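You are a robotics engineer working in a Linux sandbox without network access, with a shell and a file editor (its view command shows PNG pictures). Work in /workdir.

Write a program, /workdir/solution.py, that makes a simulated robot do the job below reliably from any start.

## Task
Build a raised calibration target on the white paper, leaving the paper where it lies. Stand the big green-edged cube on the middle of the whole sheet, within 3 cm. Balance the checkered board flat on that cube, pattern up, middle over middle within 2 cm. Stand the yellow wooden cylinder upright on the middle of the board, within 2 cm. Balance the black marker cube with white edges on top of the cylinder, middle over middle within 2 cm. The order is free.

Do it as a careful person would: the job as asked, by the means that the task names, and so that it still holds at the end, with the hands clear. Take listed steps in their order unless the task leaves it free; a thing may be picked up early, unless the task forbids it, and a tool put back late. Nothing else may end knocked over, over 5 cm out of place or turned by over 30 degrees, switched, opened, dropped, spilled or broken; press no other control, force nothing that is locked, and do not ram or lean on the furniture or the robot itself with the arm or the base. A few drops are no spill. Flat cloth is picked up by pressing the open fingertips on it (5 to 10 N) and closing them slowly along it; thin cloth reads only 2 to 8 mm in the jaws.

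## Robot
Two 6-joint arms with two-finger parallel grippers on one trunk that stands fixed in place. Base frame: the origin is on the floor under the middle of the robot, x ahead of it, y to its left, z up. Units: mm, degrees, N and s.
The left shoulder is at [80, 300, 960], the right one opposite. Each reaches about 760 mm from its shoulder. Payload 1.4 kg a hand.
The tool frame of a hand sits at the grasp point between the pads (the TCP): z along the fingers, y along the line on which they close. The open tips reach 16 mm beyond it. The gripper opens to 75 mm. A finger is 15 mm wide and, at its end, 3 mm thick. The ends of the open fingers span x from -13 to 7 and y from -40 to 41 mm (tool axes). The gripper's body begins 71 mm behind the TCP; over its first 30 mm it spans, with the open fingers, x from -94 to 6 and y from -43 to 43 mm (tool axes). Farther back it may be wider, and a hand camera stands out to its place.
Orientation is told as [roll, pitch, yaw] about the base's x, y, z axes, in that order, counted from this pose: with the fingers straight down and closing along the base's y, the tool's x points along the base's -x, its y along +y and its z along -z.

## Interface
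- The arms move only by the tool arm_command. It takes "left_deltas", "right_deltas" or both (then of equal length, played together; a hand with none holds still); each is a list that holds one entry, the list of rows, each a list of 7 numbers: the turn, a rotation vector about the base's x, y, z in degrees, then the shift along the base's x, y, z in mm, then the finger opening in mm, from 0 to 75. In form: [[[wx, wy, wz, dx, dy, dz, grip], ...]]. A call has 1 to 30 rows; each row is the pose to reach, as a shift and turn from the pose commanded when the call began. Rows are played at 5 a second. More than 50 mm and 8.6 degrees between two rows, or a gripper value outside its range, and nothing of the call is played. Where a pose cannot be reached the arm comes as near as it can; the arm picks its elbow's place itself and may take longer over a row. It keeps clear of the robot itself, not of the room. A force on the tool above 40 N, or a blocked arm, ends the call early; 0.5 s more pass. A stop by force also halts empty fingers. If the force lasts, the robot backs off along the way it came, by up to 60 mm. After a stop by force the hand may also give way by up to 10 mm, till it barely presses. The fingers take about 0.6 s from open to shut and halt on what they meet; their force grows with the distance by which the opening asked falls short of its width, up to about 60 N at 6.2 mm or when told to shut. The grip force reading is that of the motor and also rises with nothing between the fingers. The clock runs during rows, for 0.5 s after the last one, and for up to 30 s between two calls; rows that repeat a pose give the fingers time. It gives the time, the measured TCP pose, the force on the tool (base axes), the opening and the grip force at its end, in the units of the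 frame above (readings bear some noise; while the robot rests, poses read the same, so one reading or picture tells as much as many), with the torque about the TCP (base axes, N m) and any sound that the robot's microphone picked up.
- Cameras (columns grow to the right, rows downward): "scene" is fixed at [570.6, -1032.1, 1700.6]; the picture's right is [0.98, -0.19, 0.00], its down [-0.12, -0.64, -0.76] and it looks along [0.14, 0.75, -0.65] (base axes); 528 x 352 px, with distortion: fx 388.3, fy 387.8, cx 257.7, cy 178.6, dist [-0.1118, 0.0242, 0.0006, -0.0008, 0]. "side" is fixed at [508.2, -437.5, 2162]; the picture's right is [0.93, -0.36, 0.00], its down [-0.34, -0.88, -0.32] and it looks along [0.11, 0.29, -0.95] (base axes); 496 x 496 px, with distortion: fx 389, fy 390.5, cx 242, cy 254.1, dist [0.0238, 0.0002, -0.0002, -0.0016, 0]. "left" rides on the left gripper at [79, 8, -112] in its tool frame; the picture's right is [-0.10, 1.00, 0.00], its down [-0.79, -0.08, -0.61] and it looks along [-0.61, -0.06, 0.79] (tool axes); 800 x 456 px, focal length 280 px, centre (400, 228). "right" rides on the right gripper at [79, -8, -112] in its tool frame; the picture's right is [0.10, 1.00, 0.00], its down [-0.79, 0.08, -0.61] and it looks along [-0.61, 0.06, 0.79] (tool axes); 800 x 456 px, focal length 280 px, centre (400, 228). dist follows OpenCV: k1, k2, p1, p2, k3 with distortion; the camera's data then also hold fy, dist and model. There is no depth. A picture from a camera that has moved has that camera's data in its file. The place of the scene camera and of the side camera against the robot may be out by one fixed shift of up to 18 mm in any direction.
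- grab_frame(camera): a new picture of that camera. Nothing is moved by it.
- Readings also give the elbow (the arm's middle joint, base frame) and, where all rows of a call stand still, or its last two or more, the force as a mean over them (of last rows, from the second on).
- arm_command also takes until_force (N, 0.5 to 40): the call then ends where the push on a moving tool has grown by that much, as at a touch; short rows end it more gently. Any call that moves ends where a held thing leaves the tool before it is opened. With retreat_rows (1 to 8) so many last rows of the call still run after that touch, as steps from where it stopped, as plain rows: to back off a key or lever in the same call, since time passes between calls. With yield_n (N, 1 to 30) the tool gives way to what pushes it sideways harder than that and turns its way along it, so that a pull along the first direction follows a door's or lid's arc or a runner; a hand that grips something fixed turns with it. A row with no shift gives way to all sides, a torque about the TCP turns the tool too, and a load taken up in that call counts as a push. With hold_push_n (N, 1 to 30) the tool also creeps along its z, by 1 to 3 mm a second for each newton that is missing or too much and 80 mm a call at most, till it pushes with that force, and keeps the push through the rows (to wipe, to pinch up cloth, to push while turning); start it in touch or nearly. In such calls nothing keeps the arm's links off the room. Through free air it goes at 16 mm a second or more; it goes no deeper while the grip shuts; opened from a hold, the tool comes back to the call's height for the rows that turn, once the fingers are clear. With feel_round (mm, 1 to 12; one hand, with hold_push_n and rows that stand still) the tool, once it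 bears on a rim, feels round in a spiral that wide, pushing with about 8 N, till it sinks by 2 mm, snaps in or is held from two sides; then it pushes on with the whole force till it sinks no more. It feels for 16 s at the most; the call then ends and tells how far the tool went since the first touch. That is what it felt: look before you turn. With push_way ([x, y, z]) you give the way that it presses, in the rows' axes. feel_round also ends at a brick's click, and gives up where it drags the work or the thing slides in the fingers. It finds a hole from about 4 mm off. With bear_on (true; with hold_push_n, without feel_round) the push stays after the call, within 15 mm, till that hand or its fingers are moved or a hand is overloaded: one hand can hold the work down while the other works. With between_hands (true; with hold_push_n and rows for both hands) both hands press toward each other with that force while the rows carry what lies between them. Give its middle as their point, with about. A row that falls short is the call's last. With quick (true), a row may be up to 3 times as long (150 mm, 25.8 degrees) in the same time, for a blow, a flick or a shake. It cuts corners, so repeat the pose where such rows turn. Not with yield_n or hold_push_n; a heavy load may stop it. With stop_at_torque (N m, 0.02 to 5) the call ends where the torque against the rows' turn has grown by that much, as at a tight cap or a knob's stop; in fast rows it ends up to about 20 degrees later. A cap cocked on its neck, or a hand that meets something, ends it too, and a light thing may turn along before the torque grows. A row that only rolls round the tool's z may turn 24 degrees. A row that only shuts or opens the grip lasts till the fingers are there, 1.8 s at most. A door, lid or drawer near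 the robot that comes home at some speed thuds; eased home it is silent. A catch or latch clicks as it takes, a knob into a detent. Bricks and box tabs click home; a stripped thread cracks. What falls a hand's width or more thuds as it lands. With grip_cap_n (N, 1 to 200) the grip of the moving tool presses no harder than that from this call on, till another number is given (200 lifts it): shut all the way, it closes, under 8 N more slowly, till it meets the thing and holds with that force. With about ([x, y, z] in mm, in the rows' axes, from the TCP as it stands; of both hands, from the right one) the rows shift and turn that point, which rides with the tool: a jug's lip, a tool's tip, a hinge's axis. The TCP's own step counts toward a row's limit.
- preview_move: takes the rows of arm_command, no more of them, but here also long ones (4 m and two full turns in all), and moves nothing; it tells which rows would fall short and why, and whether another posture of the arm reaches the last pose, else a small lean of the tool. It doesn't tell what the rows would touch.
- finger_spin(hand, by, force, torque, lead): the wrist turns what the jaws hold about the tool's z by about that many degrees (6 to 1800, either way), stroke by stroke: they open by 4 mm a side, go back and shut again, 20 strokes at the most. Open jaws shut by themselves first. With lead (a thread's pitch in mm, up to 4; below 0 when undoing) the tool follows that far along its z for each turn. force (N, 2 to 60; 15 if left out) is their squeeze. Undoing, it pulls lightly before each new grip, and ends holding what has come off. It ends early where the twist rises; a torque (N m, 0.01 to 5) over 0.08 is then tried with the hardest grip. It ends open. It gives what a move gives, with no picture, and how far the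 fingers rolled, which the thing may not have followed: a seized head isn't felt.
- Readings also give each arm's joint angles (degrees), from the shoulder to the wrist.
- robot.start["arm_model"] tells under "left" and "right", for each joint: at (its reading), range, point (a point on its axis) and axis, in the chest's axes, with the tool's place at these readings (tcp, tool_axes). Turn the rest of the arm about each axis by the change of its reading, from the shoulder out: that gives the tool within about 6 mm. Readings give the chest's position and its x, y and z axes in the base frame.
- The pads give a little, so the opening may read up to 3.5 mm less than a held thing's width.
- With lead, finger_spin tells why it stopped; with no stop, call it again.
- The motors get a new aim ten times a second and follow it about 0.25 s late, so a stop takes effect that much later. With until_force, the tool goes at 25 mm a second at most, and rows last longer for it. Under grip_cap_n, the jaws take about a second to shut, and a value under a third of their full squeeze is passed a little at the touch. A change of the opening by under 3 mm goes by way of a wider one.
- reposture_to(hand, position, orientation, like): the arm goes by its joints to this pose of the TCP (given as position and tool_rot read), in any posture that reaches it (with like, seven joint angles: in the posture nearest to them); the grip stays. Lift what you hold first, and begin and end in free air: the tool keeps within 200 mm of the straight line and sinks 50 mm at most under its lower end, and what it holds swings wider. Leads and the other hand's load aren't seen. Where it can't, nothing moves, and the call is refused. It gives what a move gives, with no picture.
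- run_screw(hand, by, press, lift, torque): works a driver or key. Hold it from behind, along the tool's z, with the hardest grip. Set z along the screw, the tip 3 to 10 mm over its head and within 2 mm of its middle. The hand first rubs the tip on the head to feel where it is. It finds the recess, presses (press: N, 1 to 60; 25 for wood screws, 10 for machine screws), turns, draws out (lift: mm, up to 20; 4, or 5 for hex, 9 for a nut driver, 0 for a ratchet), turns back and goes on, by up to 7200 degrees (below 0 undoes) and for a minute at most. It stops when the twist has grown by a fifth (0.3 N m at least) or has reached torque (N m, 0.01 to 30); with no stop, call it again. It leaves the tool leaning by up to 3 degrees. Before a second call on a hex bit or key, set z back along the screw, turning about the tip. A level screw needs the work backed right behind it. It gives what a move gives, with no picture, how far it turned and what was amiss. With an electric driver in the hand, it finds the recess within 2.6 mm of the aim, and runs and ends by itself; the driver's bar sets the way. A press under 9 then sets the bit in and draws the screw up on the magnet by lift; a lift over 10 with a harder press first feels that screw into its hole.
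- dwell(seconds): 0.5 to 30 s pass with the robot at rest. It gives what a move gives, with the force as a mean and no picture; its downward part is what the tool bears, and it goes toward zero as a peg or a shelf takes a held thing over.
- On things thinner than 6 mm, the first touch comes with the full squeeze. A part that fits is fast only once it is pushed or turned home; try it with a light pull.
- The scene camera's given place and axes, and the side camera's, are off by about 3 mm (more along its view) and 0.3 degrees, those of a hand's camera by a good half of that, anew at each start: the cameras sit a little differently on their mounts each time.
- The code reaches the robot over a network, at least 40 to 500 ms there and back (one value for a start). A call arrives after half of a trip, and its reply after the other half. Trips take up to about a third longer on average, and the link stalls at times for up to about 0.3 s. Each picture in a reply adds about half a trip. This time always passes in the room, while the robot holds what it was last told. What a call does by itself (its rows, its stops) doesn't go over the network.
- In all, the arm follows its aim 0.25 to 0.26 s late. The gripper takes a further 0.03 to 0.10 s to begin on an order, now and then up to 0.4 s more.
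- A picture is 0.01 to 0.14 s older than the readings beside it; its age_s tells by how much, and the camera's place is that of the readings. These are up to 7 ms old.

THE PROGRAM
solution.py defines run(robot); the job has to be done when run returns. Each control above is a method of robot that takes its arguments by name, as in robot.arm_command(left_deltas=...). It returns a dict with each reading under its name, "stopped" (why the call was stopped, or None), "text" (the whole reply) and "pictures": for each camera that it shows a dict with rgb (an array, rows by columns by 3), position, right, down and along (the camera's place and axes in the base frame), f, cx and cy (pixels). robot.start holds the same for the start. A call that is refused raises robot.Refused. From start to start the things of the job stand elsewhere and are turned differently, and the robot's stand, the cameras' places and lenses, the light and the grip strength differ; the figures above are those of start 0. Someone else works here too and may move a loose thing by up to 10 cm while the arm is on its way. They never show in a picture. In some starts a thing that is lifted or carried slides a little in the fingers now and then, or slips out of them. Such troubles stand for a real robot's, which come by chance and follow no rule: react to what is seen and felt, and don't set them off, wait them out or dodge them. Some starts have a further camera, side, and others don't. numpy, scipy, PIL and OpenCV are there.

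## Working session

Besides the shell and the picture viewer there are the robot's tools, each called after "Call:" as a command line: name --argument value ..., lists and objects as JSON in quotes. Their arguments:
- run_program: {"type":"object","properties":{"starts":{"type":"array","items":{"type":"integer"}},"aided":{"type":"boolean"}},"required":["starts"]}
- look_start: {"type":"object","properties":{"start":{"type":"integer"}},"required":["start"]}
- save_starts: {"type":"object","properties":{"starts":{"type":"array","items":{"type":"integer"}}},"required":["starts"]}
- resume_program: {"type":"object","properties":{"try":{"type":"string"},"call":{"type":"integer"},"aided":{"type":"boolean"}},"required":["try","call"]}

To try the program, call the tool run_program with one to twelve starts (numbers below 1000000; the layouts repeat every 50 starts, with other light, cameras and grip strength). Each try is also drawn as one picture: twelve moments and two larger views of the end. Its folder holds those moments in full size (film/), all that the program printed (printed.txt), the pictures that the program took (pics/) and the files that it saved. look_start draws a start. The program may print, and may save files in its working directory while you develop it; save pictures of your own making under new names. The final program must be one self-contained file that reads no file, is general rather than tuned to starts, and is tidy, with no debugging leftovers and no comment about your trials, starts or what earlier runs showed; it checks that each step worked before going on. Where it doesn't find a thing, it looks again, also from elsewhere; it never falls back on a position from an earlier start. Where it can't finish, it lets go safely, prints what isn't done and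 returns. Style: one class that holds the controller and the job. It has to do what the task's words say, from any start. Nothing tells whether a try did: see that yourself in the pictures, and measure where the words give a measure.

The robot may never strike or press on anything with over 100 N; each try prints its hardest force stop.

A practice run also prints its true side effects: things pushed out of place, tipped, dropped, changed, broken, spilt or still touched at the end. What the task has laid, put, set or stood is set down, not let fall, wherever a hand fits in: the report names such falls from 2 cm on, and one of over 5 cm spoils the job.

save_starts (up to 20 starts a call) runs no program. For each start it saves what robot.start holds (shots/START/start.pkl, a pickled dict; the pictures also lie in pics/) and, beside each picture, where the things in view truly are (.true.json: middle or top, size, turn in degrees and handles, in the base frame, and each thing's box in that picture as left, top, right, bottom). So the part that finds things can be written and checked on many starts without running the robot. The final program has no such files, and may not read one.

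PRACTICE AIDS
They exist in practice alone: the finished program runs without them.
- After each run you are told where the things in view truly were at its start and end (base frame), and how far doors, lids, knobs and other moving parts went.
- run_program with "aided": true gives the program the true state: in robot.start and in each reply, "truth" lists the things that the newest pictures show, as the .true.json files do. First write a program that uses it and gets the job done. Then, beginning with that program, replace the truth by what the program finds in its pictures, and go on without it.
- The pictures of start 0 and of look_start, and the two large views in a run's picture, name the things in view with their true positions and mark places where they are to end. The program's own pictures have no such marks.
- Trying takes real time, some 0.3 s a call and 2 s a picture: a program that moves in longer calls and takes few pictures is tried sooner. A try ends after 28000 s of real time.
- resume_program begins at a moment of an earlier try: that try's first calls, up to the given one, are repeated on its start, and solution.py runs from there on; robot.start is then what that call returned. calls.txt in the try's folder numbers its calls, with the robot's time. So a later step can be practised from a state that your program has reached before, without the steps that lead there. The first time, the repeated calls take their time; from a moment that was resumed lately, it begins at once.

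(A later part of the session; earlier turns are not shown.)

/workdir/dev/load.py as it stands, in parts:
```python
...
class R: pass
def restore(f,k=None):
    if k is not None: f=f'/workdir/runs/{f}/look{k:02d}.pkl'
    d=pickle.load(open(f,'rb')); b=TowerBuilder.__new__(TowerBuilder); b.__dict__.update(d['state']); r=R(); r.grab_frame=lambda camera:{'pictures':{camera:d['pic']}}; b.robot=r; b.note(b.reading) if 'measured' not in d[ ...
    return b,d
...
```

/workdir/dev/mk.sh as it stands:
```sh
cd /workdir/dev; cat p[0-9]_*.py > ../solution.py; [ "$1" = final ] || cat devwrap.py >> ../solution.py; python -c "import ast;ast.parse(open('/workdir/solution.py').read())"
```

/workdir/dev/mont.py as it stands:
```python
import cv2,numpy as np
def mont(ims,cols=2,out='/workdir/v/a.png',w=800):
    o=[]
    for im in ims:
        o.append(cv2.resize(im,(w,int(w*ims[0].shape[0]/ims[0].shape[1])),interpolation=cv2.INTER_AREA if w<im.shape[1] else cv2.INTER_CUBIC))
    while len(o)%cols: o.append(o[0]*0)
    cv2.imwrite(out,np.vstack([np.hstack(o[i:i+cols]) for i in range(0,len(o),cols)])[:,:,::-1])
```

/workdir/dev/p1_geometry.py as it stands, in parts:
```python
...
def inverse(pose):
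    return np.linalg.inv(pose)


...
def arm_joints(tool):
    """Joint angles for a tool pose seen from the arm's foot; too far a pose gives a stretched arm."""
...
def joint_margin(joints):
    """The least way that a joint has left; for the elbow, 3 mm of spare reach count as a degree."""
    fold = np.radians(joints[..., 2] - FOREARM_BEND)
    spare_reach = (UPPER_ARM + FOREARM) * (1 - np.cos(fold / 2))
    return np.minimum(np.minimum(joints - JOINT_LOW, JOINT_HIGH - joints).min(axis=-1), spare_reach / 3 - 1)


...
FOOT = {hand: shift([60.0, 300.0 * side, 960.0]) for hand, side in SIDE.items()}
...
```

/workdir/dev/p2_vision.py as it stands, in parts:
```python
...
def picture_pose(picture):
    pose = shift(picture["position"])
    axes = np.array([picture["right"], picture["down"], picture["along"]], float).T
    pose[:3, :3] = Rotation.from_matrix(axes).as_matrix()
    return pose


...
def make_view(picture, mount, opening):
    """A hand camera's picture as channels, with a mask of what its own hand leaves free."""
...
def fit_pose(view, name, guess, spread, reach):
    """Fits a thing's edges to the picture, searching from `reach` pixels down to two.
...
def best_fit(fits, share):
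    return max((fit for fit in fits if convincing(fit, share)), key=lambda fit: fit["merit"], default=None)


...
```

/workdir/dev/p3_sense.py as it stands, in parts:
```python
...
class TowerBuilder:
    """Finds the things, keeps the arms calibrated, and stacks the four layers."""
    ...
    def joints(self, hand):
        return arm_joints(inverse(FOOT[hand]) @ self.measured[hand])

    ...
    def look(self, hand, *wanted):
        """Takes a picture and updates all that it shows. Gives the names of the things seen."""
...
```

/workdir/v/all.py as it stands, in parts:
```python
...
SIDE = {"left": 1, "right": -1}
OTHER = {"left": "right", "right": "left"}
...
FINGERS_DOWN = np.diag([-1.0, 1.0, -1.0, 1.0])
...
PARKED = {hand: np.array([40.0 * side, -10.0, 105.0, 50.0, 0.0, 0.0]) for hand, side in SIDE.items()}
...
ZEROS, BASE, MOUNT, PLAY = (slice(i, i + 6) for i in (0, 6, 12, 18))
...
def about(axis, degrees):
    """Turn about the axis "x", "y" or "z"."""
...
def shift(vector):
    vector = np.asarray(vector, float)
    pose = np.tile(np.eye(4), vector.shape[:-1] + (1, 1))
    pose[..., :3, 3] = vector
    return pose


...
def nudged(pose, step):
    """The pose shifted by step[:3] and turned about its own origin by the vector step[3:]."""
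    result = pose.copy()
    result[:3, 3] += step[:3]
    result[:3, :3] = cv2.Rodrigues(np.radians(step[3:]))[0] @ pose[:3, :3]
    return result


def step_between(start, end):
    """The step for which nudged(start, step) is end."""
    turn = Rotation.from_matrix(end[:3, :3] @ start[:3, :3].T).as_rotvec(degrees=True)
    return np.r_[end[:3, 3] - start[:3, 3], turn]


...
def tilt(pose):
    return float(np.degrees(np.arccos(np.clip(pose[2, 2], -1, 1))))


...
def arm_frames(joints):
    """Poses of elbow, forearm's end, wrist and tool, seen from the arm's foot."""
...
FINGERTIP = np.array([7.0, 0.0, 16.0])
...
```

View /workdir/v/a.png

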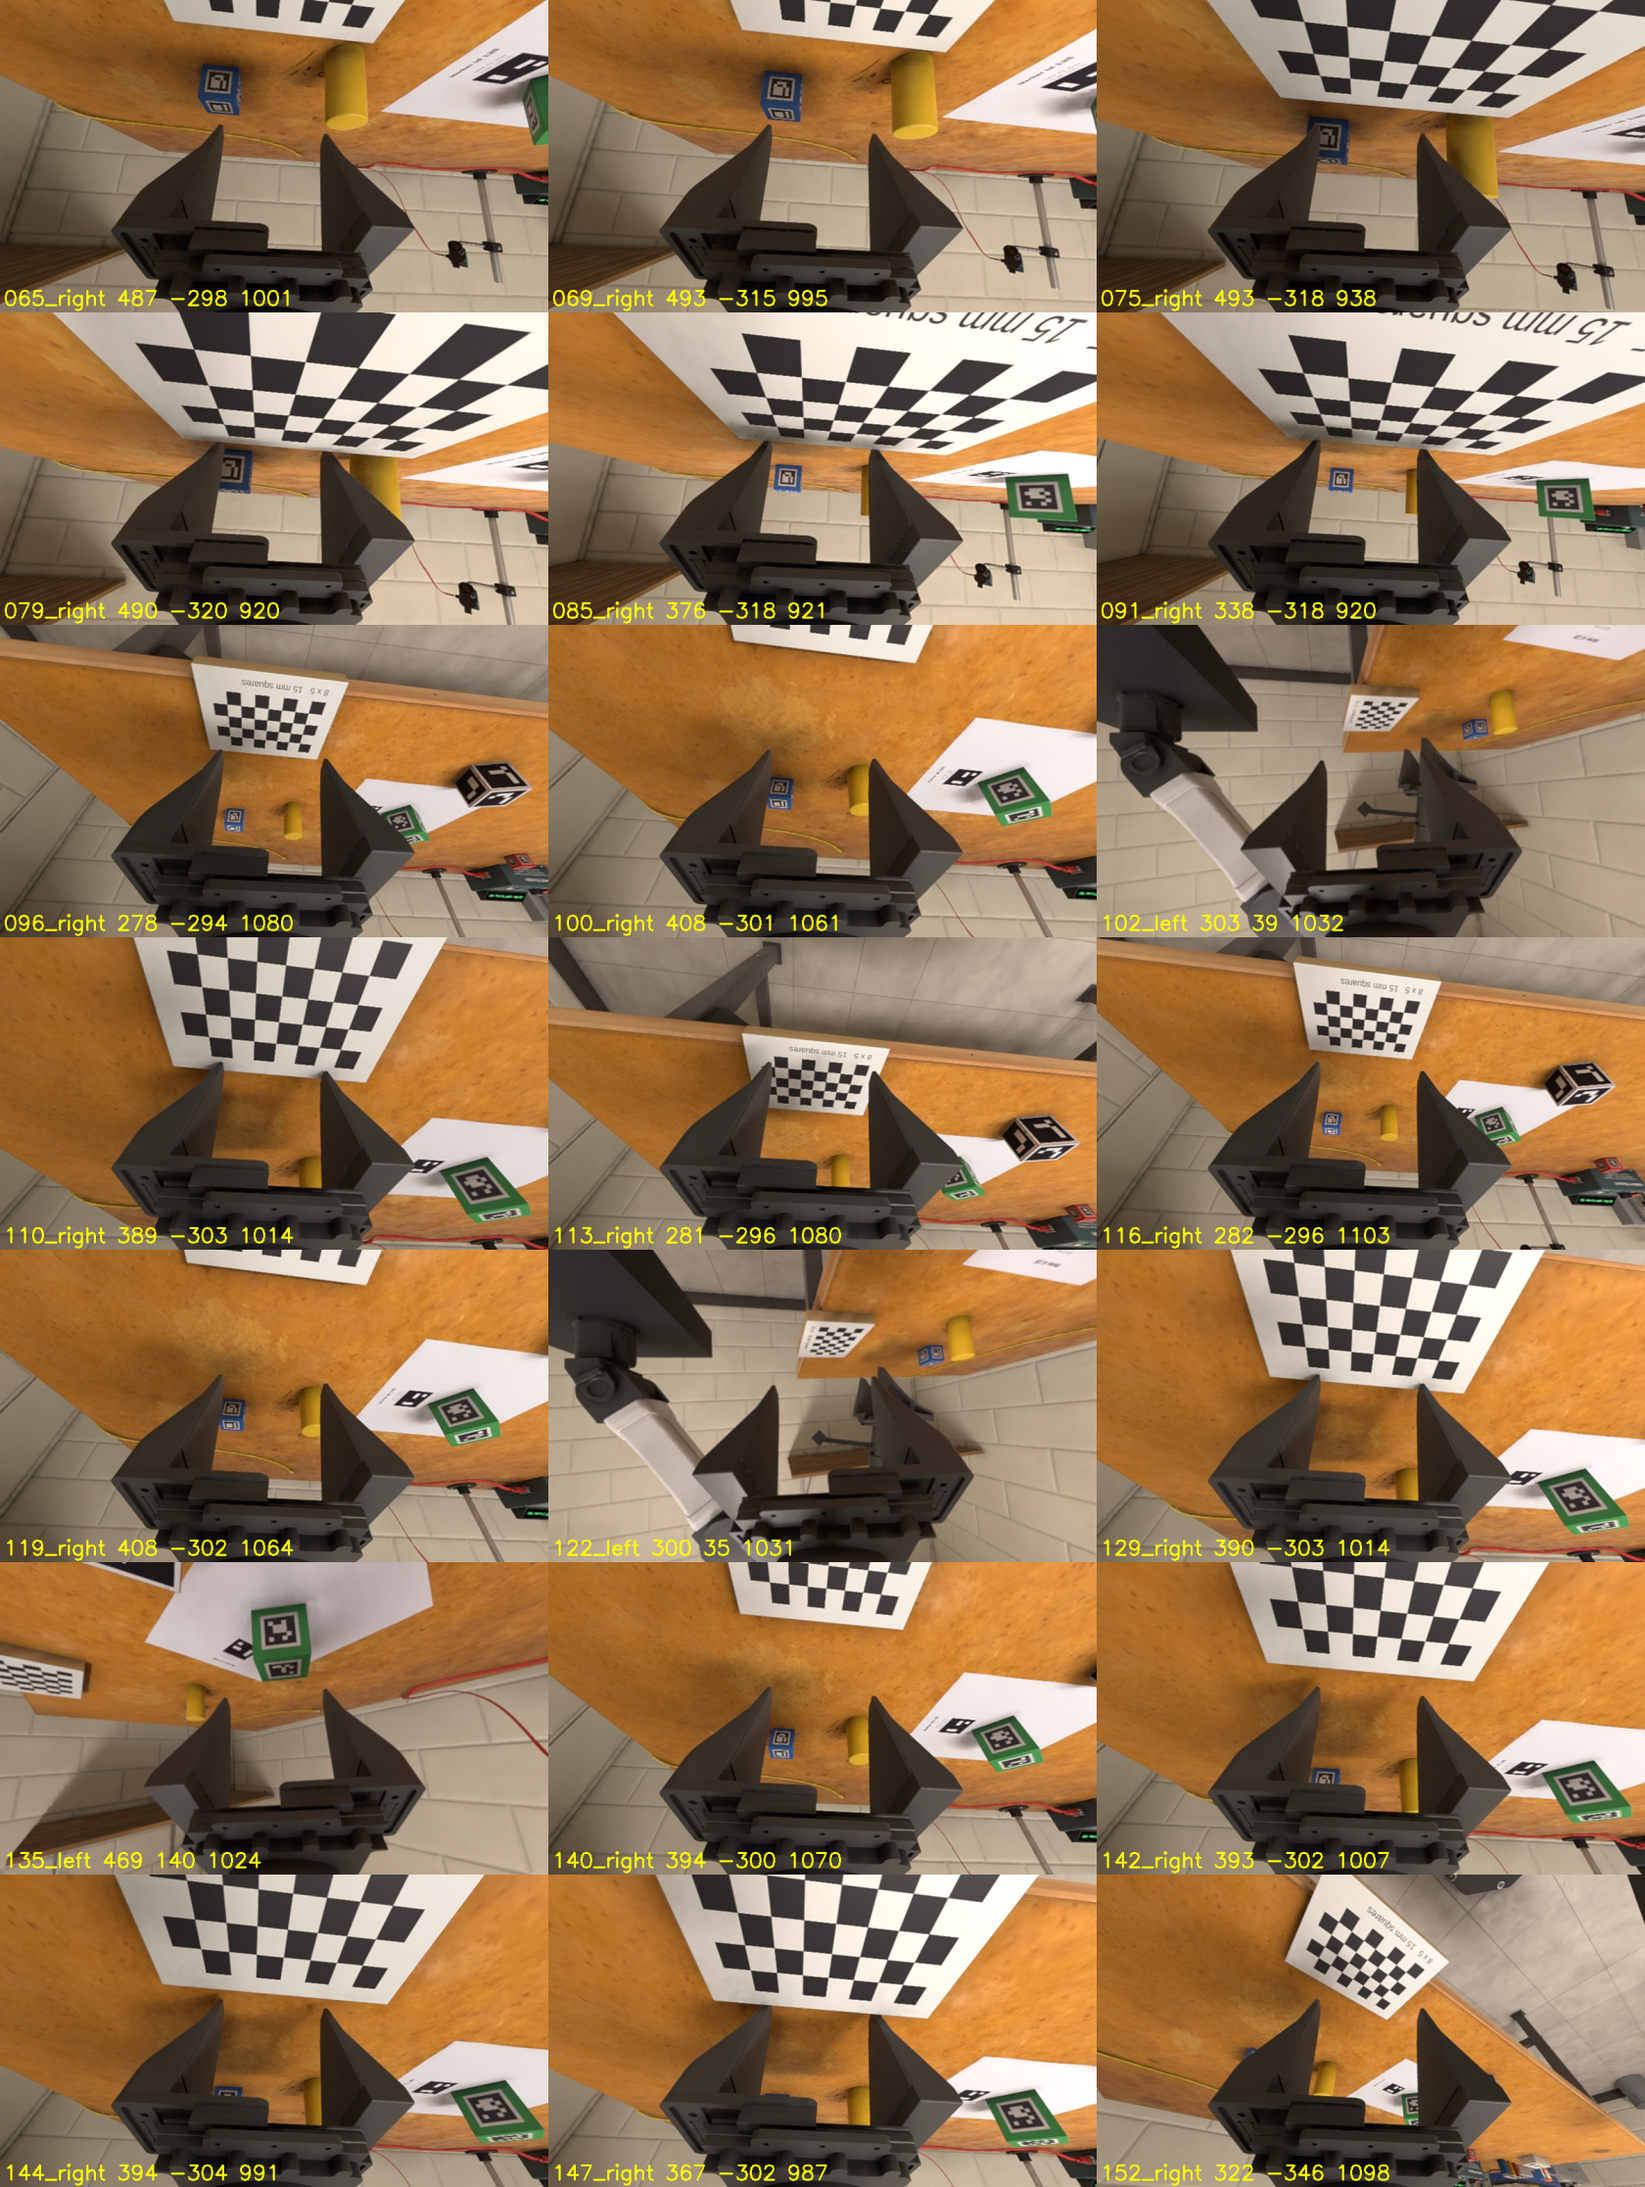

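```bash
cd /workdir/dev; python3 - <<'E'
exec(open('load.py').read())
P='/workdir/runs/055_start944/pics/'
j0=json.load(open(P+'000_right.json'))
b,d=restore('052_start807',5); mount=b.mount['right']
for f in ['069','075','079','091','096','100','110','113','116','119','129','140','142','144','147']:
    j=json.load(open(P+f+'_right.json')); t=picture_pose(j)@inverse(mount); q=arm_joints(inverse(FOOT['right'])@t)
    print(f,t[:3,3],'pitch %.1f'%np.degrees(np.arctan2(t[0,2],-t[2,2])),'q',q,'margin %.1f'%joint_margin(q))
E
sed -n '/def plan_pull/,/^    def [a-z_]*(/p' p4_plan.py; grep -n "def overhead" -A22 p4_plan.py; grep -n "HOOK" p1_geometry.py
```

```text
069 [ 620.5 -305.9  941.4] pitch 31.7 q [-0.9 49.9 45.  53.4  1.3  0.7] margin 5.3
075 [ 620.  -309.6  884.7] pitch 31.9 q [-1.3 48.9 59.7 39.5  1.5  0.9] margin 12.7
079 [ 616.6 -311.3  866.2] pitch 31.5 q [-1.6 49.  63.6 35.9  1.7  1.4] margin 15.0
091 [ 466.5 -309.2  870.2] pitch 33.3 q [ -1.9  15.2 116.9  14.7   1.8   1.5] margin 55.1
096 [ 371.8 -285.7  978.9] pitch 7.3 q [ 2.3 11.4 91.4 69.8  0.1 -1.9] margin 18.2
100 [ 493.4 -292.7  952.4] pitch 2.7 q [ 0.6 49.8 39.2 88.3  0.7 -0.7] margin -0.3
110 [ 462.4 -294.5  897.8] pitch -3.0 q [ 0.2 45.  61.3 76.7  1.1 -0.6] margin 11.3
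113 [ 368.2 -286.8  973.3] pitch 3.9 q [ 1.9 13.9 89.9 72.3  0.5 -1.6] margin 15.7
116 [ 374.9 -285.9 1001.7] pitch 7.3 q [ 2.  12.5 84.9 75.3  0.6 -1.4] margin 12.7
119 [ 494.3 -293.1  957.6] pitch 3.6 q [ 0.5 49.1 39.1 88.1  1.  -0.6] margin -0.1
129 [ 464.1 -294.9  897.6] pitch -2.8 q [ 0.2 45.3 60.8 76.8  1.  -0.6] margin 11.2
140 [ 483.7 -291.4  965.3] pitch 5.2 q [ 0.6 42.8 48.3 83.7  1.  -1.4] margin 4.3
142 [ 480.3 -295.8  900.4] pitch 3.8 q [ 0.3 41.8 65.1 69.3  0.3 -1.2] margin 16.0
144 [ 482.7 -297.   885.5] pitch 4.8 q [ 0.1 41.7 68.6 65.   0.5 -0.8] margin 18.3
147 [ 456.  -294.8  881.8] pitch 5.0 q [ 0.4 35.  80.5 59.5  0.5 -0.9] margin 27.4
    def plan_pull(self, without=()):
        """The best stroke to draw the board over the front edge, with the fingertips behind its far side."""
        pose = self.things["board"]
        sides = pose @ about("z", range(0, 360, 90)) @ shift([(75, 0, -9), (55, 0, -9)] * 2)
        start = sides[sides[:, 0, 0].argmax()]
        end = shift([self.edge + FOOTHOLD + np.linalg.norm((inverse(pose) @ start)[:2, 3]), pose[1, 3], BENCH_Z])
        goal = end @ inverse(start) @ pose
        onward = self.plan_move("board", goal, self.tower_targets("board"), without)
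        sweep = carry_points(straight_line(pose, goal, 15), skin("board")[1::2])
        choices = np.array(list(product(range(10, 56, 3), (0, -15, 15))))
        plans = []
        for hand in SIDE:
            world = self.world(hand, ("board", *without), parked=True)
            strokes = np.array([[hook_pose(side, *choice, gap) for choice in choices]
                                for side, gap in ((start, HOOK_GAP), (end, 0))])
            ease = self.ease(hand, np.vstack([rise(7) @ strokes, rise(HOOK_LIFT) @ strokes]), OPEN, world)
            ease = np.minimum(ease, min(onward["ease"] + 0.2, self.room(sweep, world).min() / 10))
            merit = ease - 0.004 * choices[:, 0] - 0.005 * np.abs(choices[:, 1])
            best = merit.argmax()
            plans.append({"ease": ease[best], "merit": merit[best], "hand": hand, "name": "board",
                          "stroke": strokes[:, best], "swept": sweep.reshape(-1, 3),
                          "stations": [*strokes[:, best], *onward.get("stations", [])]})
        return max(plans, key=lambda plan: plan["merit"])

    def ease_to_beat(self, plan, name):
256:    def overhead(self, hand, tool):
257-        """Joint angles high over a tool pose, but no higher than the way down to it is free."""
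258-        joints = within_limits(self.joints_for(hand, rise(np.arange(0, 61, 10)) @ tool))
259-        room = self.clearance(hand, joints, self.width(hand), self.world(hand))
260-        return joints[np.minimum.accumulate(room) >= min(room[0], 12) - 2][-1]
261-
262-    def laden_clearance(self, hand, joints, world):
263-        """The clearance of the hand and of what it holds."""
264-        room = self.clearance(hand, joints, self.width(hand), world)
265-        if hand in self.held:
266-            name, grip = self.held[hand]
267-            poses = self.links(hand, joints)[-1] @ inverse(grip)
268-            room = np.minimum(room, self.room(carry_points(poses, skin(name)), world).min(axis=-1))
269-        return room
270-
271-    def low_way(self, hand, start, goal):
272-        """Stops along the direct way, as low as there is room, so that a held thing has little way to fall."""
273-        tools, lifts = self.links(hand, np.linspace(start, goal, 20))[-1], np.arange(180, -240, -5)
274-        world = self.world(hand)
275-        del world["arm"]
276-        room = self.laden_clearance(hand, self.joints_for(hand, rise(lifts)[:, None] @ tools), world)
277-        floor = tools[:, 2, 3] + lifts[(room < BERTH).argmax(axis=0)] + 8
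278-        apart = np.linalg.norm(tools[:, None, :2, 3] - tools[:, :2, 3], axis=-1)
343:HOOK_HEIGHT, HOOK_GAP, HOOK_LIFT = 5.0, 12.0, 50.0
360:    behind = (SIZE["board"][2] - HOOK_HEIGHT) * np.tan(np.radians(pitch)) + gap
361:    return side @ shift([behind, aside, HOOK_HEIGHT]) @ pointing(0, pitch) @ shift(-FINGERTIP)
```

```bash
cd /workdir/dev; cat > c27.py <<'E'
exec(open('load.py').read())
P='/workdir/runs/055_start944/pics/'
b,d=restore('052_start807',5); mount=b.mount['right']
def pic(f):
    j=json.load(open(P+f+'.json')); j['rgb']=cv2.imread(P+f+'.png')[:,:,::-1].copy(); return j
for f,x0 in [('075',530),('091',385),('096',385),('110',385),('113',385),('116',385),('129',385),('140',385),('142',385),('144',385),('147',375)]:
    j=pic(f+'_right'); v=make_view(j,mount,75); v['things']={}; v['edge']=280; cam=picture_pose(j); fits=[]
    for dp in (0,-4,-8,-12,4):
        v['pose']=nudged(cam,np.array([0,0,0,0,dp,0.]))
        for dx in range(-30,45,10):
            for yaw in (-90,):
                g=shift([x0+dx,-297,869])@about('z',yaw)
                ft=fit_pose(v,'board',g,np.diag(np.square([20,20,10,4,6,6.])),22)
                if ft: ft['rel']=inverse(ft['pose']@about('z',90))@v['pose']@inverse(mount); fits.append(ft)
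    ft=best_fit(fits,0.5)
    if not ft: print(f,None); continue
    t=ft['rel']; r=cam@inverse(mount); tip=(t@shift(FINGERTIP))[:3,3]
    print(f,'share %.2f'%ft['share'],'tip behind far side %.1f above top %.1f'%(tip[0]-55,tip[2]-9),'true pitch %.1f read %.1f'%(np.degrees(np.arctan2(t[0,2],-t[2,2])),np.degrees(np.arctan2(r[0,2],-r[2,2]))),'read',r[:3,3])
E
python3 c27.py
```

```text
075 share 1.00 tip behind far side 25.0 above top 6.0 true pitch 40.0 read 31.9 read [ 620.  -309.6  884.7]
091 share 1.00 tip behind far side 8.9 above top -6.0 true pitch 41.8 read 33.3 read [ 466.5 -309.2  870.2]
096 share 1.00 tip behind far side -90.3 above top 85.5 true pitch 15.9 read 7.3 read [ 371.8 -285.7  978.9]
110 share 1.00 tip behind far side -6.3 above top -3.0 true pitch 5.6 read -3.0 read [ 462.4 -294.5  897.8]
113 share 1.00 tip behind far side -121.0 above top 54.9 true pitch 7.2 read 3.9 read [ 368.2 -286.8  973.3]
116 share 1.00 tip behind far side -87.6 above top 108.2 true pitch 15.9 read 7.3 read [ 374.9 -285.9 1001.7]
129 share 1.00 tip behind far side -4.6 above top -3.0 true pitch 5.8 read -2.8 read [ 464.1 -294.9  897.6]
140 share 1.00 tip behind far side 18.4 above top 70.8 true pitch 14.2 read 5.2 read [ 483.7 -291.4  965.3]
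142 share 1.00 tip behind far side 14.2 above top 3.8 true pitch 12.4 read 3.8 read [ 480.3 -295.8  900.4]
144 share 1.00 tip behind far side 17.1 above top -10.2 true pitch 13.3 read 4.8 read [ 482.7 -297.   885.5]
147 share 1.00 tip behind far side 6.1 above top -13.3 true pitch 13.6 read 5.0 read [ 456.  -294.8  881.8]
```

```bash
cd /workdir/dev; cat > c28.py <<'E'
exec(open('load.py').read())
P='/workdir/runs/055_start944/pics/'
def pic(f):
    j=json.load(open(P+f+'.json')); j['rgb']=cv2.imread(P+f+'.png')[:,:,::-1].copy(); return j
b0,d=restore('052_start807',0)
start={'pictures':{h:pic('000_'+h) for h in SIDE}}
for h in SIDE:
    t=picture_pose(start['pictures'][h])@inverse(b0.mount[h])
    start[h+'_position']=t[:3,3]; start[h+'_tool_rot']=Rotation.from_matrix((t@FINGERS_DOWN)[:3,:3]).as_euler('xyz',degrees=True); start[h+'_gripper_width']=75
r=R(); r.start=start; b=TowerBuilder(r)
fs=sorted(os.path.basename(f)[:-4] for f in glob.glob(P+'*.png'))
for f in fs:
    k,h=f.split('_'); k=int(k)
    if k==0 or k in (50,52,85,91) or k>147: continue
    if k==60: b.things.pop('green')
    if k==96: b.things.pop('board'); b.edge=356
    r.grab_frame=lambda camera:{'pictures':{camera:pic(f)}}
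    b.measured[OTHER[h]]=FOOT[OTHER[h]]@arm_frames(PARKED[OTHER[h]])[-1]
    seen=b.look(h,*(['board'] if k>=65 and k!=135 else []))
    e=b.errors['right']
    print(f,sorted(s[:3] for s in seen),b.doubted or '','board',b.things['board'][:3,3] if 'board' in b.things else '','tilt %.1f'%tilt(b.things['board']) if 'board' in b.things else '','Z',e[ZEROS][1:4],'P',e[PLAY][1:4],'q3 %.0f'%b.joints(h)[3])
E
python3 c28.py
```

```text
008_left ['cyl', 'mar']  board   Z [0. 0. 0.] P [0. 0. 0.] q3 80
011_left ['cyl', 'mar', 'pap']  board   Z [0. 0. 0.] P [0. 0. 0.] q3 72
013_left ['boa', 'mar', 'pap']  board [ 531.  -306.1  869. ] tilt 0.0 Z [0. 0. 0.] P [0. 0. 0.] q3 75
016_left ['boa', 'mar', 'pap']  board [ 531.1 -306.1  869. ] tilt 0.0 Z [0. 0. 0.] P [0. 0. 0.] q3 68
020_right ['boa', 'cyl', 'mar', 'pap']  board [ 557.1 -296.2  869.1] tilt 0.0 Z [-0.2 -0.1 -8.1] P [-0. -0. -0.] q3 81
022_right ['blu', 'boa', 'cyl', 'mar', 'pap']  board [ 557.2 -296.1  869.2] tilt 0.0 Z [-0.2 -0.4 -7.8] P [-0. -0. -0.] q3 61
025_right ['blu', 'boa', 'cyl', 'gre', 'mar', 'pap']  board [ 556.8 -296.   869.2] tilt 0.1 Z [-0.2 -0.4 -7.8] P [-0. -0.  0.] q3 61
027_right ['boa', 'cyl', 'gre', 'pap']  board [ 556.3 -295.9  869.2] tilt 0.1 Z [-0.1 -0.5 -7.7] P [-0.   0.   0.1] q3 81
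031_right ['boa', 'cyl', 'mar', 'pap']  board [ 556.  -295.9  869.2] tilt 0.1 Z [-0.1 -0.6 -7.6] P [-0. -0. -0.] q3 73
037_left ['gre', 'mar', 'pap']  board [ 555.9 -296.   869.2] tilt 0.1 Z [-0.1 -0.6 -7.7] P [-0. -0. -0.] q3 87
039_left ['gre', 'pap']  board [ 555.9 -295.9  869.2] tilt 0.1 Z [-0.1 -0.6 -7.7] P [-0. -0. -0.] q3 74
044_left ['gre']  board [ 555.8 -295.9  869.2] tilt 0.1 Z [-0.1 -0.6 -7.7] P [-0. -0. -0.] q3 60
060_left ['cyl', 'mar', 'pap']  board [ 556.2 -295.7  869.1] tilt 0.1 Z [-0.1 -0.6 -7.7] P [-0. -0. -0.] q3 13
065_right ['blu', 'boa', 'cyl', 'pap']  board [ 557.3 -295.9  869.2] tilt 0.1 Z [-0.  -0.7 -7.7] P [-0.1 -0.   0.1] q3 54
069_right ['blu', 'boa', 'cyl', 'pap']  board [ 558.3 -296.2  869.2] tilt 0.1 Z [ 0.3 -0.9 -7.7] P [0.1 0.2 0.4] q3 53
075_right ['blu', 'boa', 'cyl', 'pap']  board [ 558.1 -296.3  869.3] tilt 0.1 Z [ 0.2 -1.  -7.5] P [-0.   0.   0.2] q3 40
079_right ['blu', 'boa', 'cyl', 'pap']  board [ 558.  -296.3  869.3] tilt 0.1 Z [ 0.2 -0.9 -7.5] P [-0.   0.   0.1] q3 36
096_right ['blu', 'boa', 'cyl', 'gre', 'mar', 'pap']  board [ 423.9 -296.8  869.1] tilt 0.0 Z [ 0.2 -0.9 -7.6] P [-0.  -0.  -0.1] q3 70
100_right [] {'board'} board [ 423.9 -296.8  869.1] tilt 0.0 Z [ 0.2 -0.9 -7.6] P [-0. -0. -0.] q3 88
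102_left ['boa', 'cyl', 'pap']  board [ 423.7 -296.7  869.1] tilt 0.0 Z [ 0.3 -0.9 -7.6] P [-0.  -0.  -0.1] q3 29
110_right ['boa', 'gre', 'pap']  board [ 424.8 -297.1  869.2] tilt 0.1 Z [ 0.4 -1.  -7.8] P [0.  0.1 0. ] q3 77
113_right ['boa', 'mar']  board [ 445.2 -296.5  885.3] tilt 2.8 Z [ 0.4 -0.9 -7.8] P [1.9 1.6 1.5] q3 72
116_right ['blu', 'boa', 'cyl', 'gre', 'mar']  board [ 424.4 -297.1  869. ] tilt 0.0 Z [ 0.4 -0.9 -7.8] P [ 0.1 -0.1 -0.3] q3 75
119_right ['cyl', 'gre'] {'board'} board [ 423.9 -296.8  869. ] tilt 0.0 Z [ 0.4 -0.8 -7.9] P [-1.4 -1.2 -1.8] q3 88
122_left ['blu', 'boa', 'cyl', 'pap']  board [ 424.7 -297.2  869. ] tilt 0.0 Z [ 0.4 -0.8 -7.9] P [-1.3 -1.3 -1.8] q3 29
129_right ['boa', 'gre']  board [ 426.2 -298.7  869. ] tilt 0.1 Z [ 0.4 -0.8 -8. ] P [ 0.1  0.  -0.2] q3 77
135_left ['boa', 'cyl', 'gre', 'mar', 'pap']  board [ 425.4 -297.3  869. ] tilt 0.0 Z [ 0.4 -0.7 -8. ] P [ 0.   0.1 -0.2] q3 47
140_right ['blu', 'boa', 'cyl', 'gre', 'pap']  board [ 425.6 -297.   869.1] tilt 0.0 Z [ 0.4 -0.7 -8.1] P [-0.1  0.  -0.3] q3 84
142_right ['boa', 'gre', 'pap']  board [ 425.6 -297.6  869.1] tilt 0.0 Z [ 0.4 -0.6 -8.1] P [-0.   0.1 -0.1] q3 69
144_right ['boa', 'gre', 'pap']  board [ 425.6 -297.7  869.1] tilt 0.0 Z [ 0.4 -0.7 -8.1] P [-0.   0.  -0.1] q3 65
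147_right ['boa', 'gre', 'pap']  board [ 410.4 -296.7  869. ] tilt 0.0 Z [ 0.4 -0.7 -8.1] P [-0.  -0.  -0.1] q3 59
```

```bash
cd /workdir/dev; cat > c29.py <<'E'
exec(open('load.py').read())
n=0; lim=0
for r in sorted(os.path.basename(p) for a in sys.argv[1:] for p in glob.glob('/workdir/runs/'+a+'_*')):
    prev=None
    for f in sorted(glob.glob(f'/workdir/runs/{r}/look*.pkl')):
        b,d=restore(f); n+=1
        h=d['hand']; t=picture_pose(d['pic'])@inverse(b.mount[h]); q=arm_joints(inverse(FOOT[h])@t); moved=step_between(b.measured[h],t)
        lim+=q[3]>86
        if prev:
            p=b.errors[prev[0]][PLAY]
            if np.abs(p).sum()>1.3 or np.linalg.norm(prev[4][3:])>0.8: print(r,prev[1],prev[0],'play',p,'q',prev[2].round(),'held',prev[3],'moved since reply',prev[4])
        prev=(h,f[-6:-4],q,[x for x,_ in b.held.values()],moved)
print(n,lim)
E
python3 c29.py 040 041 047 049 050 052 | cut -c1-230
```

```text
2406 2
```

```bash
cd /workdir/dev; sh mk.sh
```

```text
(no output)
```

Call:
run_program --starts '[944]' --aided true

```text
start 944: the program ran to its end; ended at 526 s after 230 calls; force stops 0; side effects: none; picture: runs/056_start944/film.png
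truly, at the start (base frame, mm): test cube middle [488.0, 314.0, 890.0], turned -75.0 degrees; workbench top top [764.0, -30.0, 860.0], turned -90.0 degrees; calibration board middle [541.0, -294.0, 869.0], turned -90.0 degrees; wooden cylinder middle [652.0, -291.0, 895.0], turned 54.0 degrees; marker cube middle [478.0, 54.0, 885.0], turned 17.0 degrees; test cube middle [683.0, -350.0, 880.0], turned -90.0 degrees; paper sheet middle [630.0, 20.0, 860.0], its own corners [[527.0, 163.0, 860.0], [517.0, -116.0, 861.0], [733.0, -123.0, 860.0], [743.0, 156.0, 861.0]], 100% lying open
truly, at the end (base frame, mm): test cube middle [630.0, 17.0, 890.0], turned -138.0 degrees; workbench top top [764.0, -30.0, 860.0], turned -90.0 degrees; calibration board middle [628.0, 17.0, 929.0], turned -8.0 degrees; wooden cylinder middle [631.0, 16.0, 973.0], turned 50.0 degrees; marker cube middle [633.0, 15.0, 1033.0], turned -25.0 degrees
offsets [2.3 1.6 6.4 1. ]
```

```bash
cd /workdir/dev; sh mk.sh final; cmp ../solution.py final_053.py && echo restored; awk '/PLAN board/{f=1} f' ../runs/056_start944/log.txt | head -70 | cut -c1-190; python3 c29.py 056 | cut -c1-230
```

```text
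restored
[43 92s] PLAN board pull right ease 1.04 pitch 36 heading 0 offsets [2.1 inf inf inf] grip 
[44 98s]    travel l miss [-0.6 -1.2 -0.1 -0.1  0.1 -0. ] F [3. 1. 0.] w 74.5 at [ 326.  507. 1033.] el 105
[45 99s]    fingers r 75.0 75.3 0.1 [ 0.  -0.  -0.1 -0.   0.   0. ]
[46 103s]    travel r miss [ -2.5   0.  -12.8   0.3   1.6   0.5] F [11. -0.  4.] w 75.3 at [ 629. -294.  960.] el 36
[47 103s] look15 r 
[48 110s]    travel l miss [ 0.9 -1.4 -1.2 -0.1  0.  -0.1] F [-4.  4. -2.] w 74.5 at [ 457. -101. 1014.] el 65
[49 110s] look16 l  pap[15.9  0.5  0.5] boa[15.  -0.4  0.1] cyl[15.7 -0.4 -0.1] edge 394.5
[50 116s]    travel l miss [-3.8 -0.1 -1.5 -0.1  0.2  0.1] F [1. 0. 0.] w 74.5 at [ 325.  508. 1033.] el 105
[51 119s]    travel r miss [ 0.5 -1.8 17.5 -0.2 -2.6 -0.1] F [-14.   2.  -5.] w 75.3 at [ 623. -358.  978.] el 41
[52 119s] look17 r  cyl[21.7 -2.   0. ] blu[20.9 -2.5 -0.3]
[52 119s] PLAN board pull right ease 1.04 pitch 39 heading 0 offsets [1.7 inf inf inf] grip 
[53 122s]    fingers r 75.0 75.3 0.1 [-1.6  0.1  0.2  0.1  0.4  0. ]
[54 124s]    travel r miss [-1.3 -0.2  5.4  0.  -0.6  0.1] F [-5. -1. -2.] w 75.3 at [ 630. -294.  960.] el 46
[55 124s] look18 r  pap[15.8  0.9  0.5] gre[16.1  2.   0.5] cyl[19.5 -0.   0.1] blu[19.7 -1.3 -0.3]
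[56 131s]    travel l miss [-1.  -0.3 -2.5  0.2  0.3  0. ] F [-5.  5. -2.] w 74.5 at [ 458. -101. 1014.] el 65
[57 131s] look19 l  pap[15.8  0.8  0.5] boa[15.5 -0.   0.2] cyl[17.8 -0.7  0.1] edge 395.0
[58 137s]    travel l miss [-2.5 -1.5 -1.3  0.1  0.5  0.4] F [2. 2. 1.] w 74.5 at [ 325.  508. 1033.] el 105
[59 140s]    glide r miss [-0.7 -0.4 -5.9 -0.1  0.7 -0.1] F [-4. -0.  0.] w 75.3 at [ 629. -294.  900.] el 61
[60 142s]    glide r miss [-0.5  1.4 -5.8  0.2  0.5  0.1] F [ 1.  0. -1.] w 75.3 at [ 629. -294.  900.] el 61
[61 144s]    glide r miss [-0.8 -2.4  4.9 -0.1 -0.2 -0.3] F [ 1. -0. -2.] w 75.3 at [ 629. -294.  900.] el 61
[62 147s]    glide r miss [-1.3  0.2 -4.8 -0.2  0.5  0.2] F [-3. -0.  1.] w 75.3 at [ 629. -294.  900.] el 61
[63 147s] look20 r  pap[16.1  0.7  0.5] boa[15.9 -0.1  0.2] cyl[18.  -0.3  0.1] blu[19.9 -1.5 -0.3]
[64 149s]    glide r miss [-0.9 -0.4 -3.2  0.3  0.3 -0.1] F [0. 0. 1.] w 75.3 at [ 630. -294.  882.] el 64
[65 152s]    glide r miss [-1.3  0.  -2.6 -0.1  0.5 -0. ] F [-1.  0. -2.] w 75.3 at [ 630. -294.  882.] el 64
[66 153s]    glide r miss [-0.3 -0.5 -0.4 -0.   0.   0.1] F [ 3. -0.  0.] w 75.3 at [ 630. -294.  882.] el 64
[67 153s] look21 r  pap[16.2  0.6  0.5] boa[15.8 -0.1  0.2] cyl[18.1 -0.2  0.1] blu[20.1 -1.8 -0.3]
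[68 158s]    glide r miss [ 6.3  1.7  3.9  0.  -1.2  0.3] F [ 5. -0. -0.] w 75.3 at [ 511. -294.  882.] el 106
[69 160s]    glide r miss [ 4.8 -0.4  4.2 -0.  -1.5 -0.1] F [ 4. -0. -0.] w 75.3 at [ 511. -294.  882.] el 106
[70 162s]    glide r miss [ 5.   0.5  4.6  0.  -1.2  0.1] F [-3.  0.  1.] w 75.3 at [ 511. -294.  882.] el 106
[71 164s]    glide r miss [ 4.7 -0.8  4.5  0.1 -1.2 -0.1] F [0. 1. 3.] w 75.3 at [ 511. -294.  882.] el 106
[72 164s] look22 r  pap[15.1  0.4  0.6] boa[13.2 -1.5  0. ] gre[15.1  1.7  0.5] cyl[16.9 -0.5  0. ]
[73 167s]    glide r miss [ 9.3 -0.2  7.8  0.1 -2.8  0. ] F [5. 0. 1.] w 75.3 at [ 471. -294.  882.] el 117
[74 169s]    glide r miss [ 8.8  0.4  8.   0.  -2.4 -0. ] F [-2. -0.  1.] w 75.3 at [ 471. -294.  882.] el 117
[75 171s]    glide r miss [ 8.7 -0.5  8.   0.1 -2.4 -0.1] F [1. 0. 5.] w 75.3 at [ 471. -294.  882.] el 117
[76 173s]    glide r miss [ 9.3  0.7  7.5 -0.  -2.3  0.1] F [-2. -1.  4.] w 75.2 at [ 471. -294.  882.] el 116
[77 173s] look23 r  pap[13.6 -0.   0.6] boa[11.2 -0.2  0.1] gre[13.6  1.4  0.5] cyl[15.1 -0.8  0. ]
[78 176s]    glide r miss [-1.8 -0.8 -5.9  0.1  1.1  0.1] F [-4. -0.  0.] w 75.3 at [ 486. -295.  892.] el 114
[79 179s]    glide r miss [-1.4  0.2 -2.8  0.1  0.9 -0.1] F [ 0. -0. -3.] w 75.3 at [ 486. -295.  942.] el 107
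[80 182s]    travel r miss [ 0.1  0.6 -1.7  0.2  0.4 -0.2] F [-4. -0. -2.] w 75.3 at [ 402. -289.  984.] el 74
[81 182s] look24 r  pap[13.4  0.   0.6] boa[12.  -0.2  0.1] gre[13.7  1.1  0.4] mar[13.   0.4 -0. ] edge 391.3
[81 182s] PLAN board pull right ease 1.04 pitch 13 heading 0 offsets [1.9 inf inf inf] grip 
[82 184s]    fingers r 75.0 75.3 0.0 [ 0.2 -0.1  0.2 -0.  -0.  -0. ]
[83 187s]    travel r miss [ 1.8 -0.6  2.6 -0.3 -0.3  0.3] F [ 4. -0.  3.] w 75.3 at [ 496. -297.  960.] el 47
[84 187s] look25 r  pap[13.5  0.   0.6] boa[12.7 -0.4  0.2] gre[13.8  1.1  0.4] cyl[15.  -0.8  0. ] blu[16.6 -2.3 -0.3]
[85 190s]    glide r miss [ 0.1  0.3  4.2  0.1 -0.5  0.1] F [-0. -0.  2.] w 75.3 at [ 497. -297.  900.] el 64
[86 192s]    glide r miss [-0.8 -0.8 -1.7 -0.1  0.4 -0.2] F [-5.  0. -1.] w 75.3 at [ 497. -297.  900.] el 64
[87 192s] look26 r  pap[13.5  0.1  0.6] boa[12.9 -0.4  0.3] gre[13.8  1.1  0.4]
[88 195s]    glide r miss [-1.6  0.6 -1.8  0.2  0.6  0.1] F [0. 1. 2.] w 75.3 at [ 497. -297.  882.] el 68
[89 197s]    glide r miss [ 0.   0.4 -2.5 -0.2  0.1 -0.2] F [ 1. -0. -2.] w 75.3 at [ 497. -297.  882.] el 68
[90 199s]    glide r miss [ 0.1 -0.2  0.   0.1 -0.   0.2] F [ 0.  0. -2.] w 75.3 at [ 497. -297.  882.] el 68
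[91 199s] look27 r  pap[13.5  0.1  0.6] boa[12.9 -0.4  0.2] gre[13.8  1.1  0.4]
[92 202s]    glide r miss [ 8.7  0.4  3.5  0.  -2.  -0. ] F [6. 0. 1.] w 75.3 at [ 469. -296.  882.] el 79
[93 204s]    glide r miss [ 5.7 -1.4  4.   0.  -1.8 -0.2] F [1. 0. 2.] w 75.3 at [ 469. -296.  882.] el 80
[94 206s]    glide r miss [ 6.2  0.2  3.9 -0.1 -1.1  0.2] F [-3.  0.  0.] w 75.3 at [ 469. -296.  882.] el 78
[95 208s]    glide r miss [ 4.6 -0.7  3.9  0.  -1.4 -0.2] F [5. 0. 1.] w 75.3 at [ 469. -296.  882.] el 80
[96 208s] look28 r  pap[13.1  0.   0.6] boa[10.9 -0.3  0. ] gre[13.4  0.9  0.4]
[97 210s]    glide r miss [-4.9  1.2 -1.4  0.3  1.4 -0. ] F [ 0.  0. -1.] w 75.3 at [ 479. -297.  888.] el 77
[98 213s]    glide r miss [-0.6 -0.5 -2.2 -0.1  0.3  0.3] F [ 0.  0. -2.] w 75.3 at [ 479. -297.  938.] el 67
[99 216s]    travel r miss [-1.8 -2.2  1.  -0.2 -0.4 -0.1] F [ 3. -1.  0.] w 75.3 at [ 398. -289.  984.] el 77
[100 216s] look29 r  pap[13.2 -0.1  0.6] boa[12.2 -0.3  0. ] gre[13.5  0.9  0.4] mar[12.6  0.4 -0.1] edge 390.9
[100 216s] PLAN board direct left ease 0.84 pitch 69 heading -60 offsets [2.1 inf inf inf] grip [-59. -39.   0.]
[101 220s]    travel r miss [-1.4 -4.1 -1.5 -0.5  0.6 -0.4] F [ 2. -0.  1.] w 75.3 at [ 308. -535. 1056.] el 104
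[102 221s]    fingers l 52.0 51.6 0.0 [ 0.1 -0.1 -0.1 -0.   0.  -0. ]
[104 229s]    travel l miss [-2.5  0.4 -2.9  0.5  0.1  0.1] F [0. 0. 2.] w 51.6 at [ 349. -196.  947.] el 113
[105 229s] look30 l  boa[12.2 -0.3  0.1] edge 390.4
[106 232s]    glide l miss [ 0.7  1.8 -1.9  0.3 -0.   0.4] F [-1. -0.  2.] w 51.6 at [ 349. -196.  887.] el 115
[107 232s] look31 l  boa[12.2 -0.2  0.1] edge 391.0
[108 235s]    glide l miss [-0.9 -0.1 -2.5  0.3  0.   0.3] F [-2.  3.  2.] w 51.6 at [ 372. -237.  869.] el 101
[109 237s]    glide l miss [-0.1 -0.2 -1.7  0.   0.1 -0.3] F [ 1. -3. -2.] w 51.6 at [ 372. -237.  869.] el 101
[110 237s] look32 l  boa[12.2 -0.2  0.1] edge 391.0
056_start944 17 right play [ 0.   0.4  0.9  2.2 -0.2 -0.2] q [-8. 48. 41. 58. 12. 14.] held [] moved since reply [ 0.   0.2 -4.1 -0.   0.5 -0. ]
056_start944 18 right play [-0.  -0.1  0.3  1.   0.1 -0.1] q [ 1. 47. 47. 50.  1. -0.] held [] moved since reply [ 0.2  0.1  0.1 -0.1 -0.  -0. ]
67 0
```

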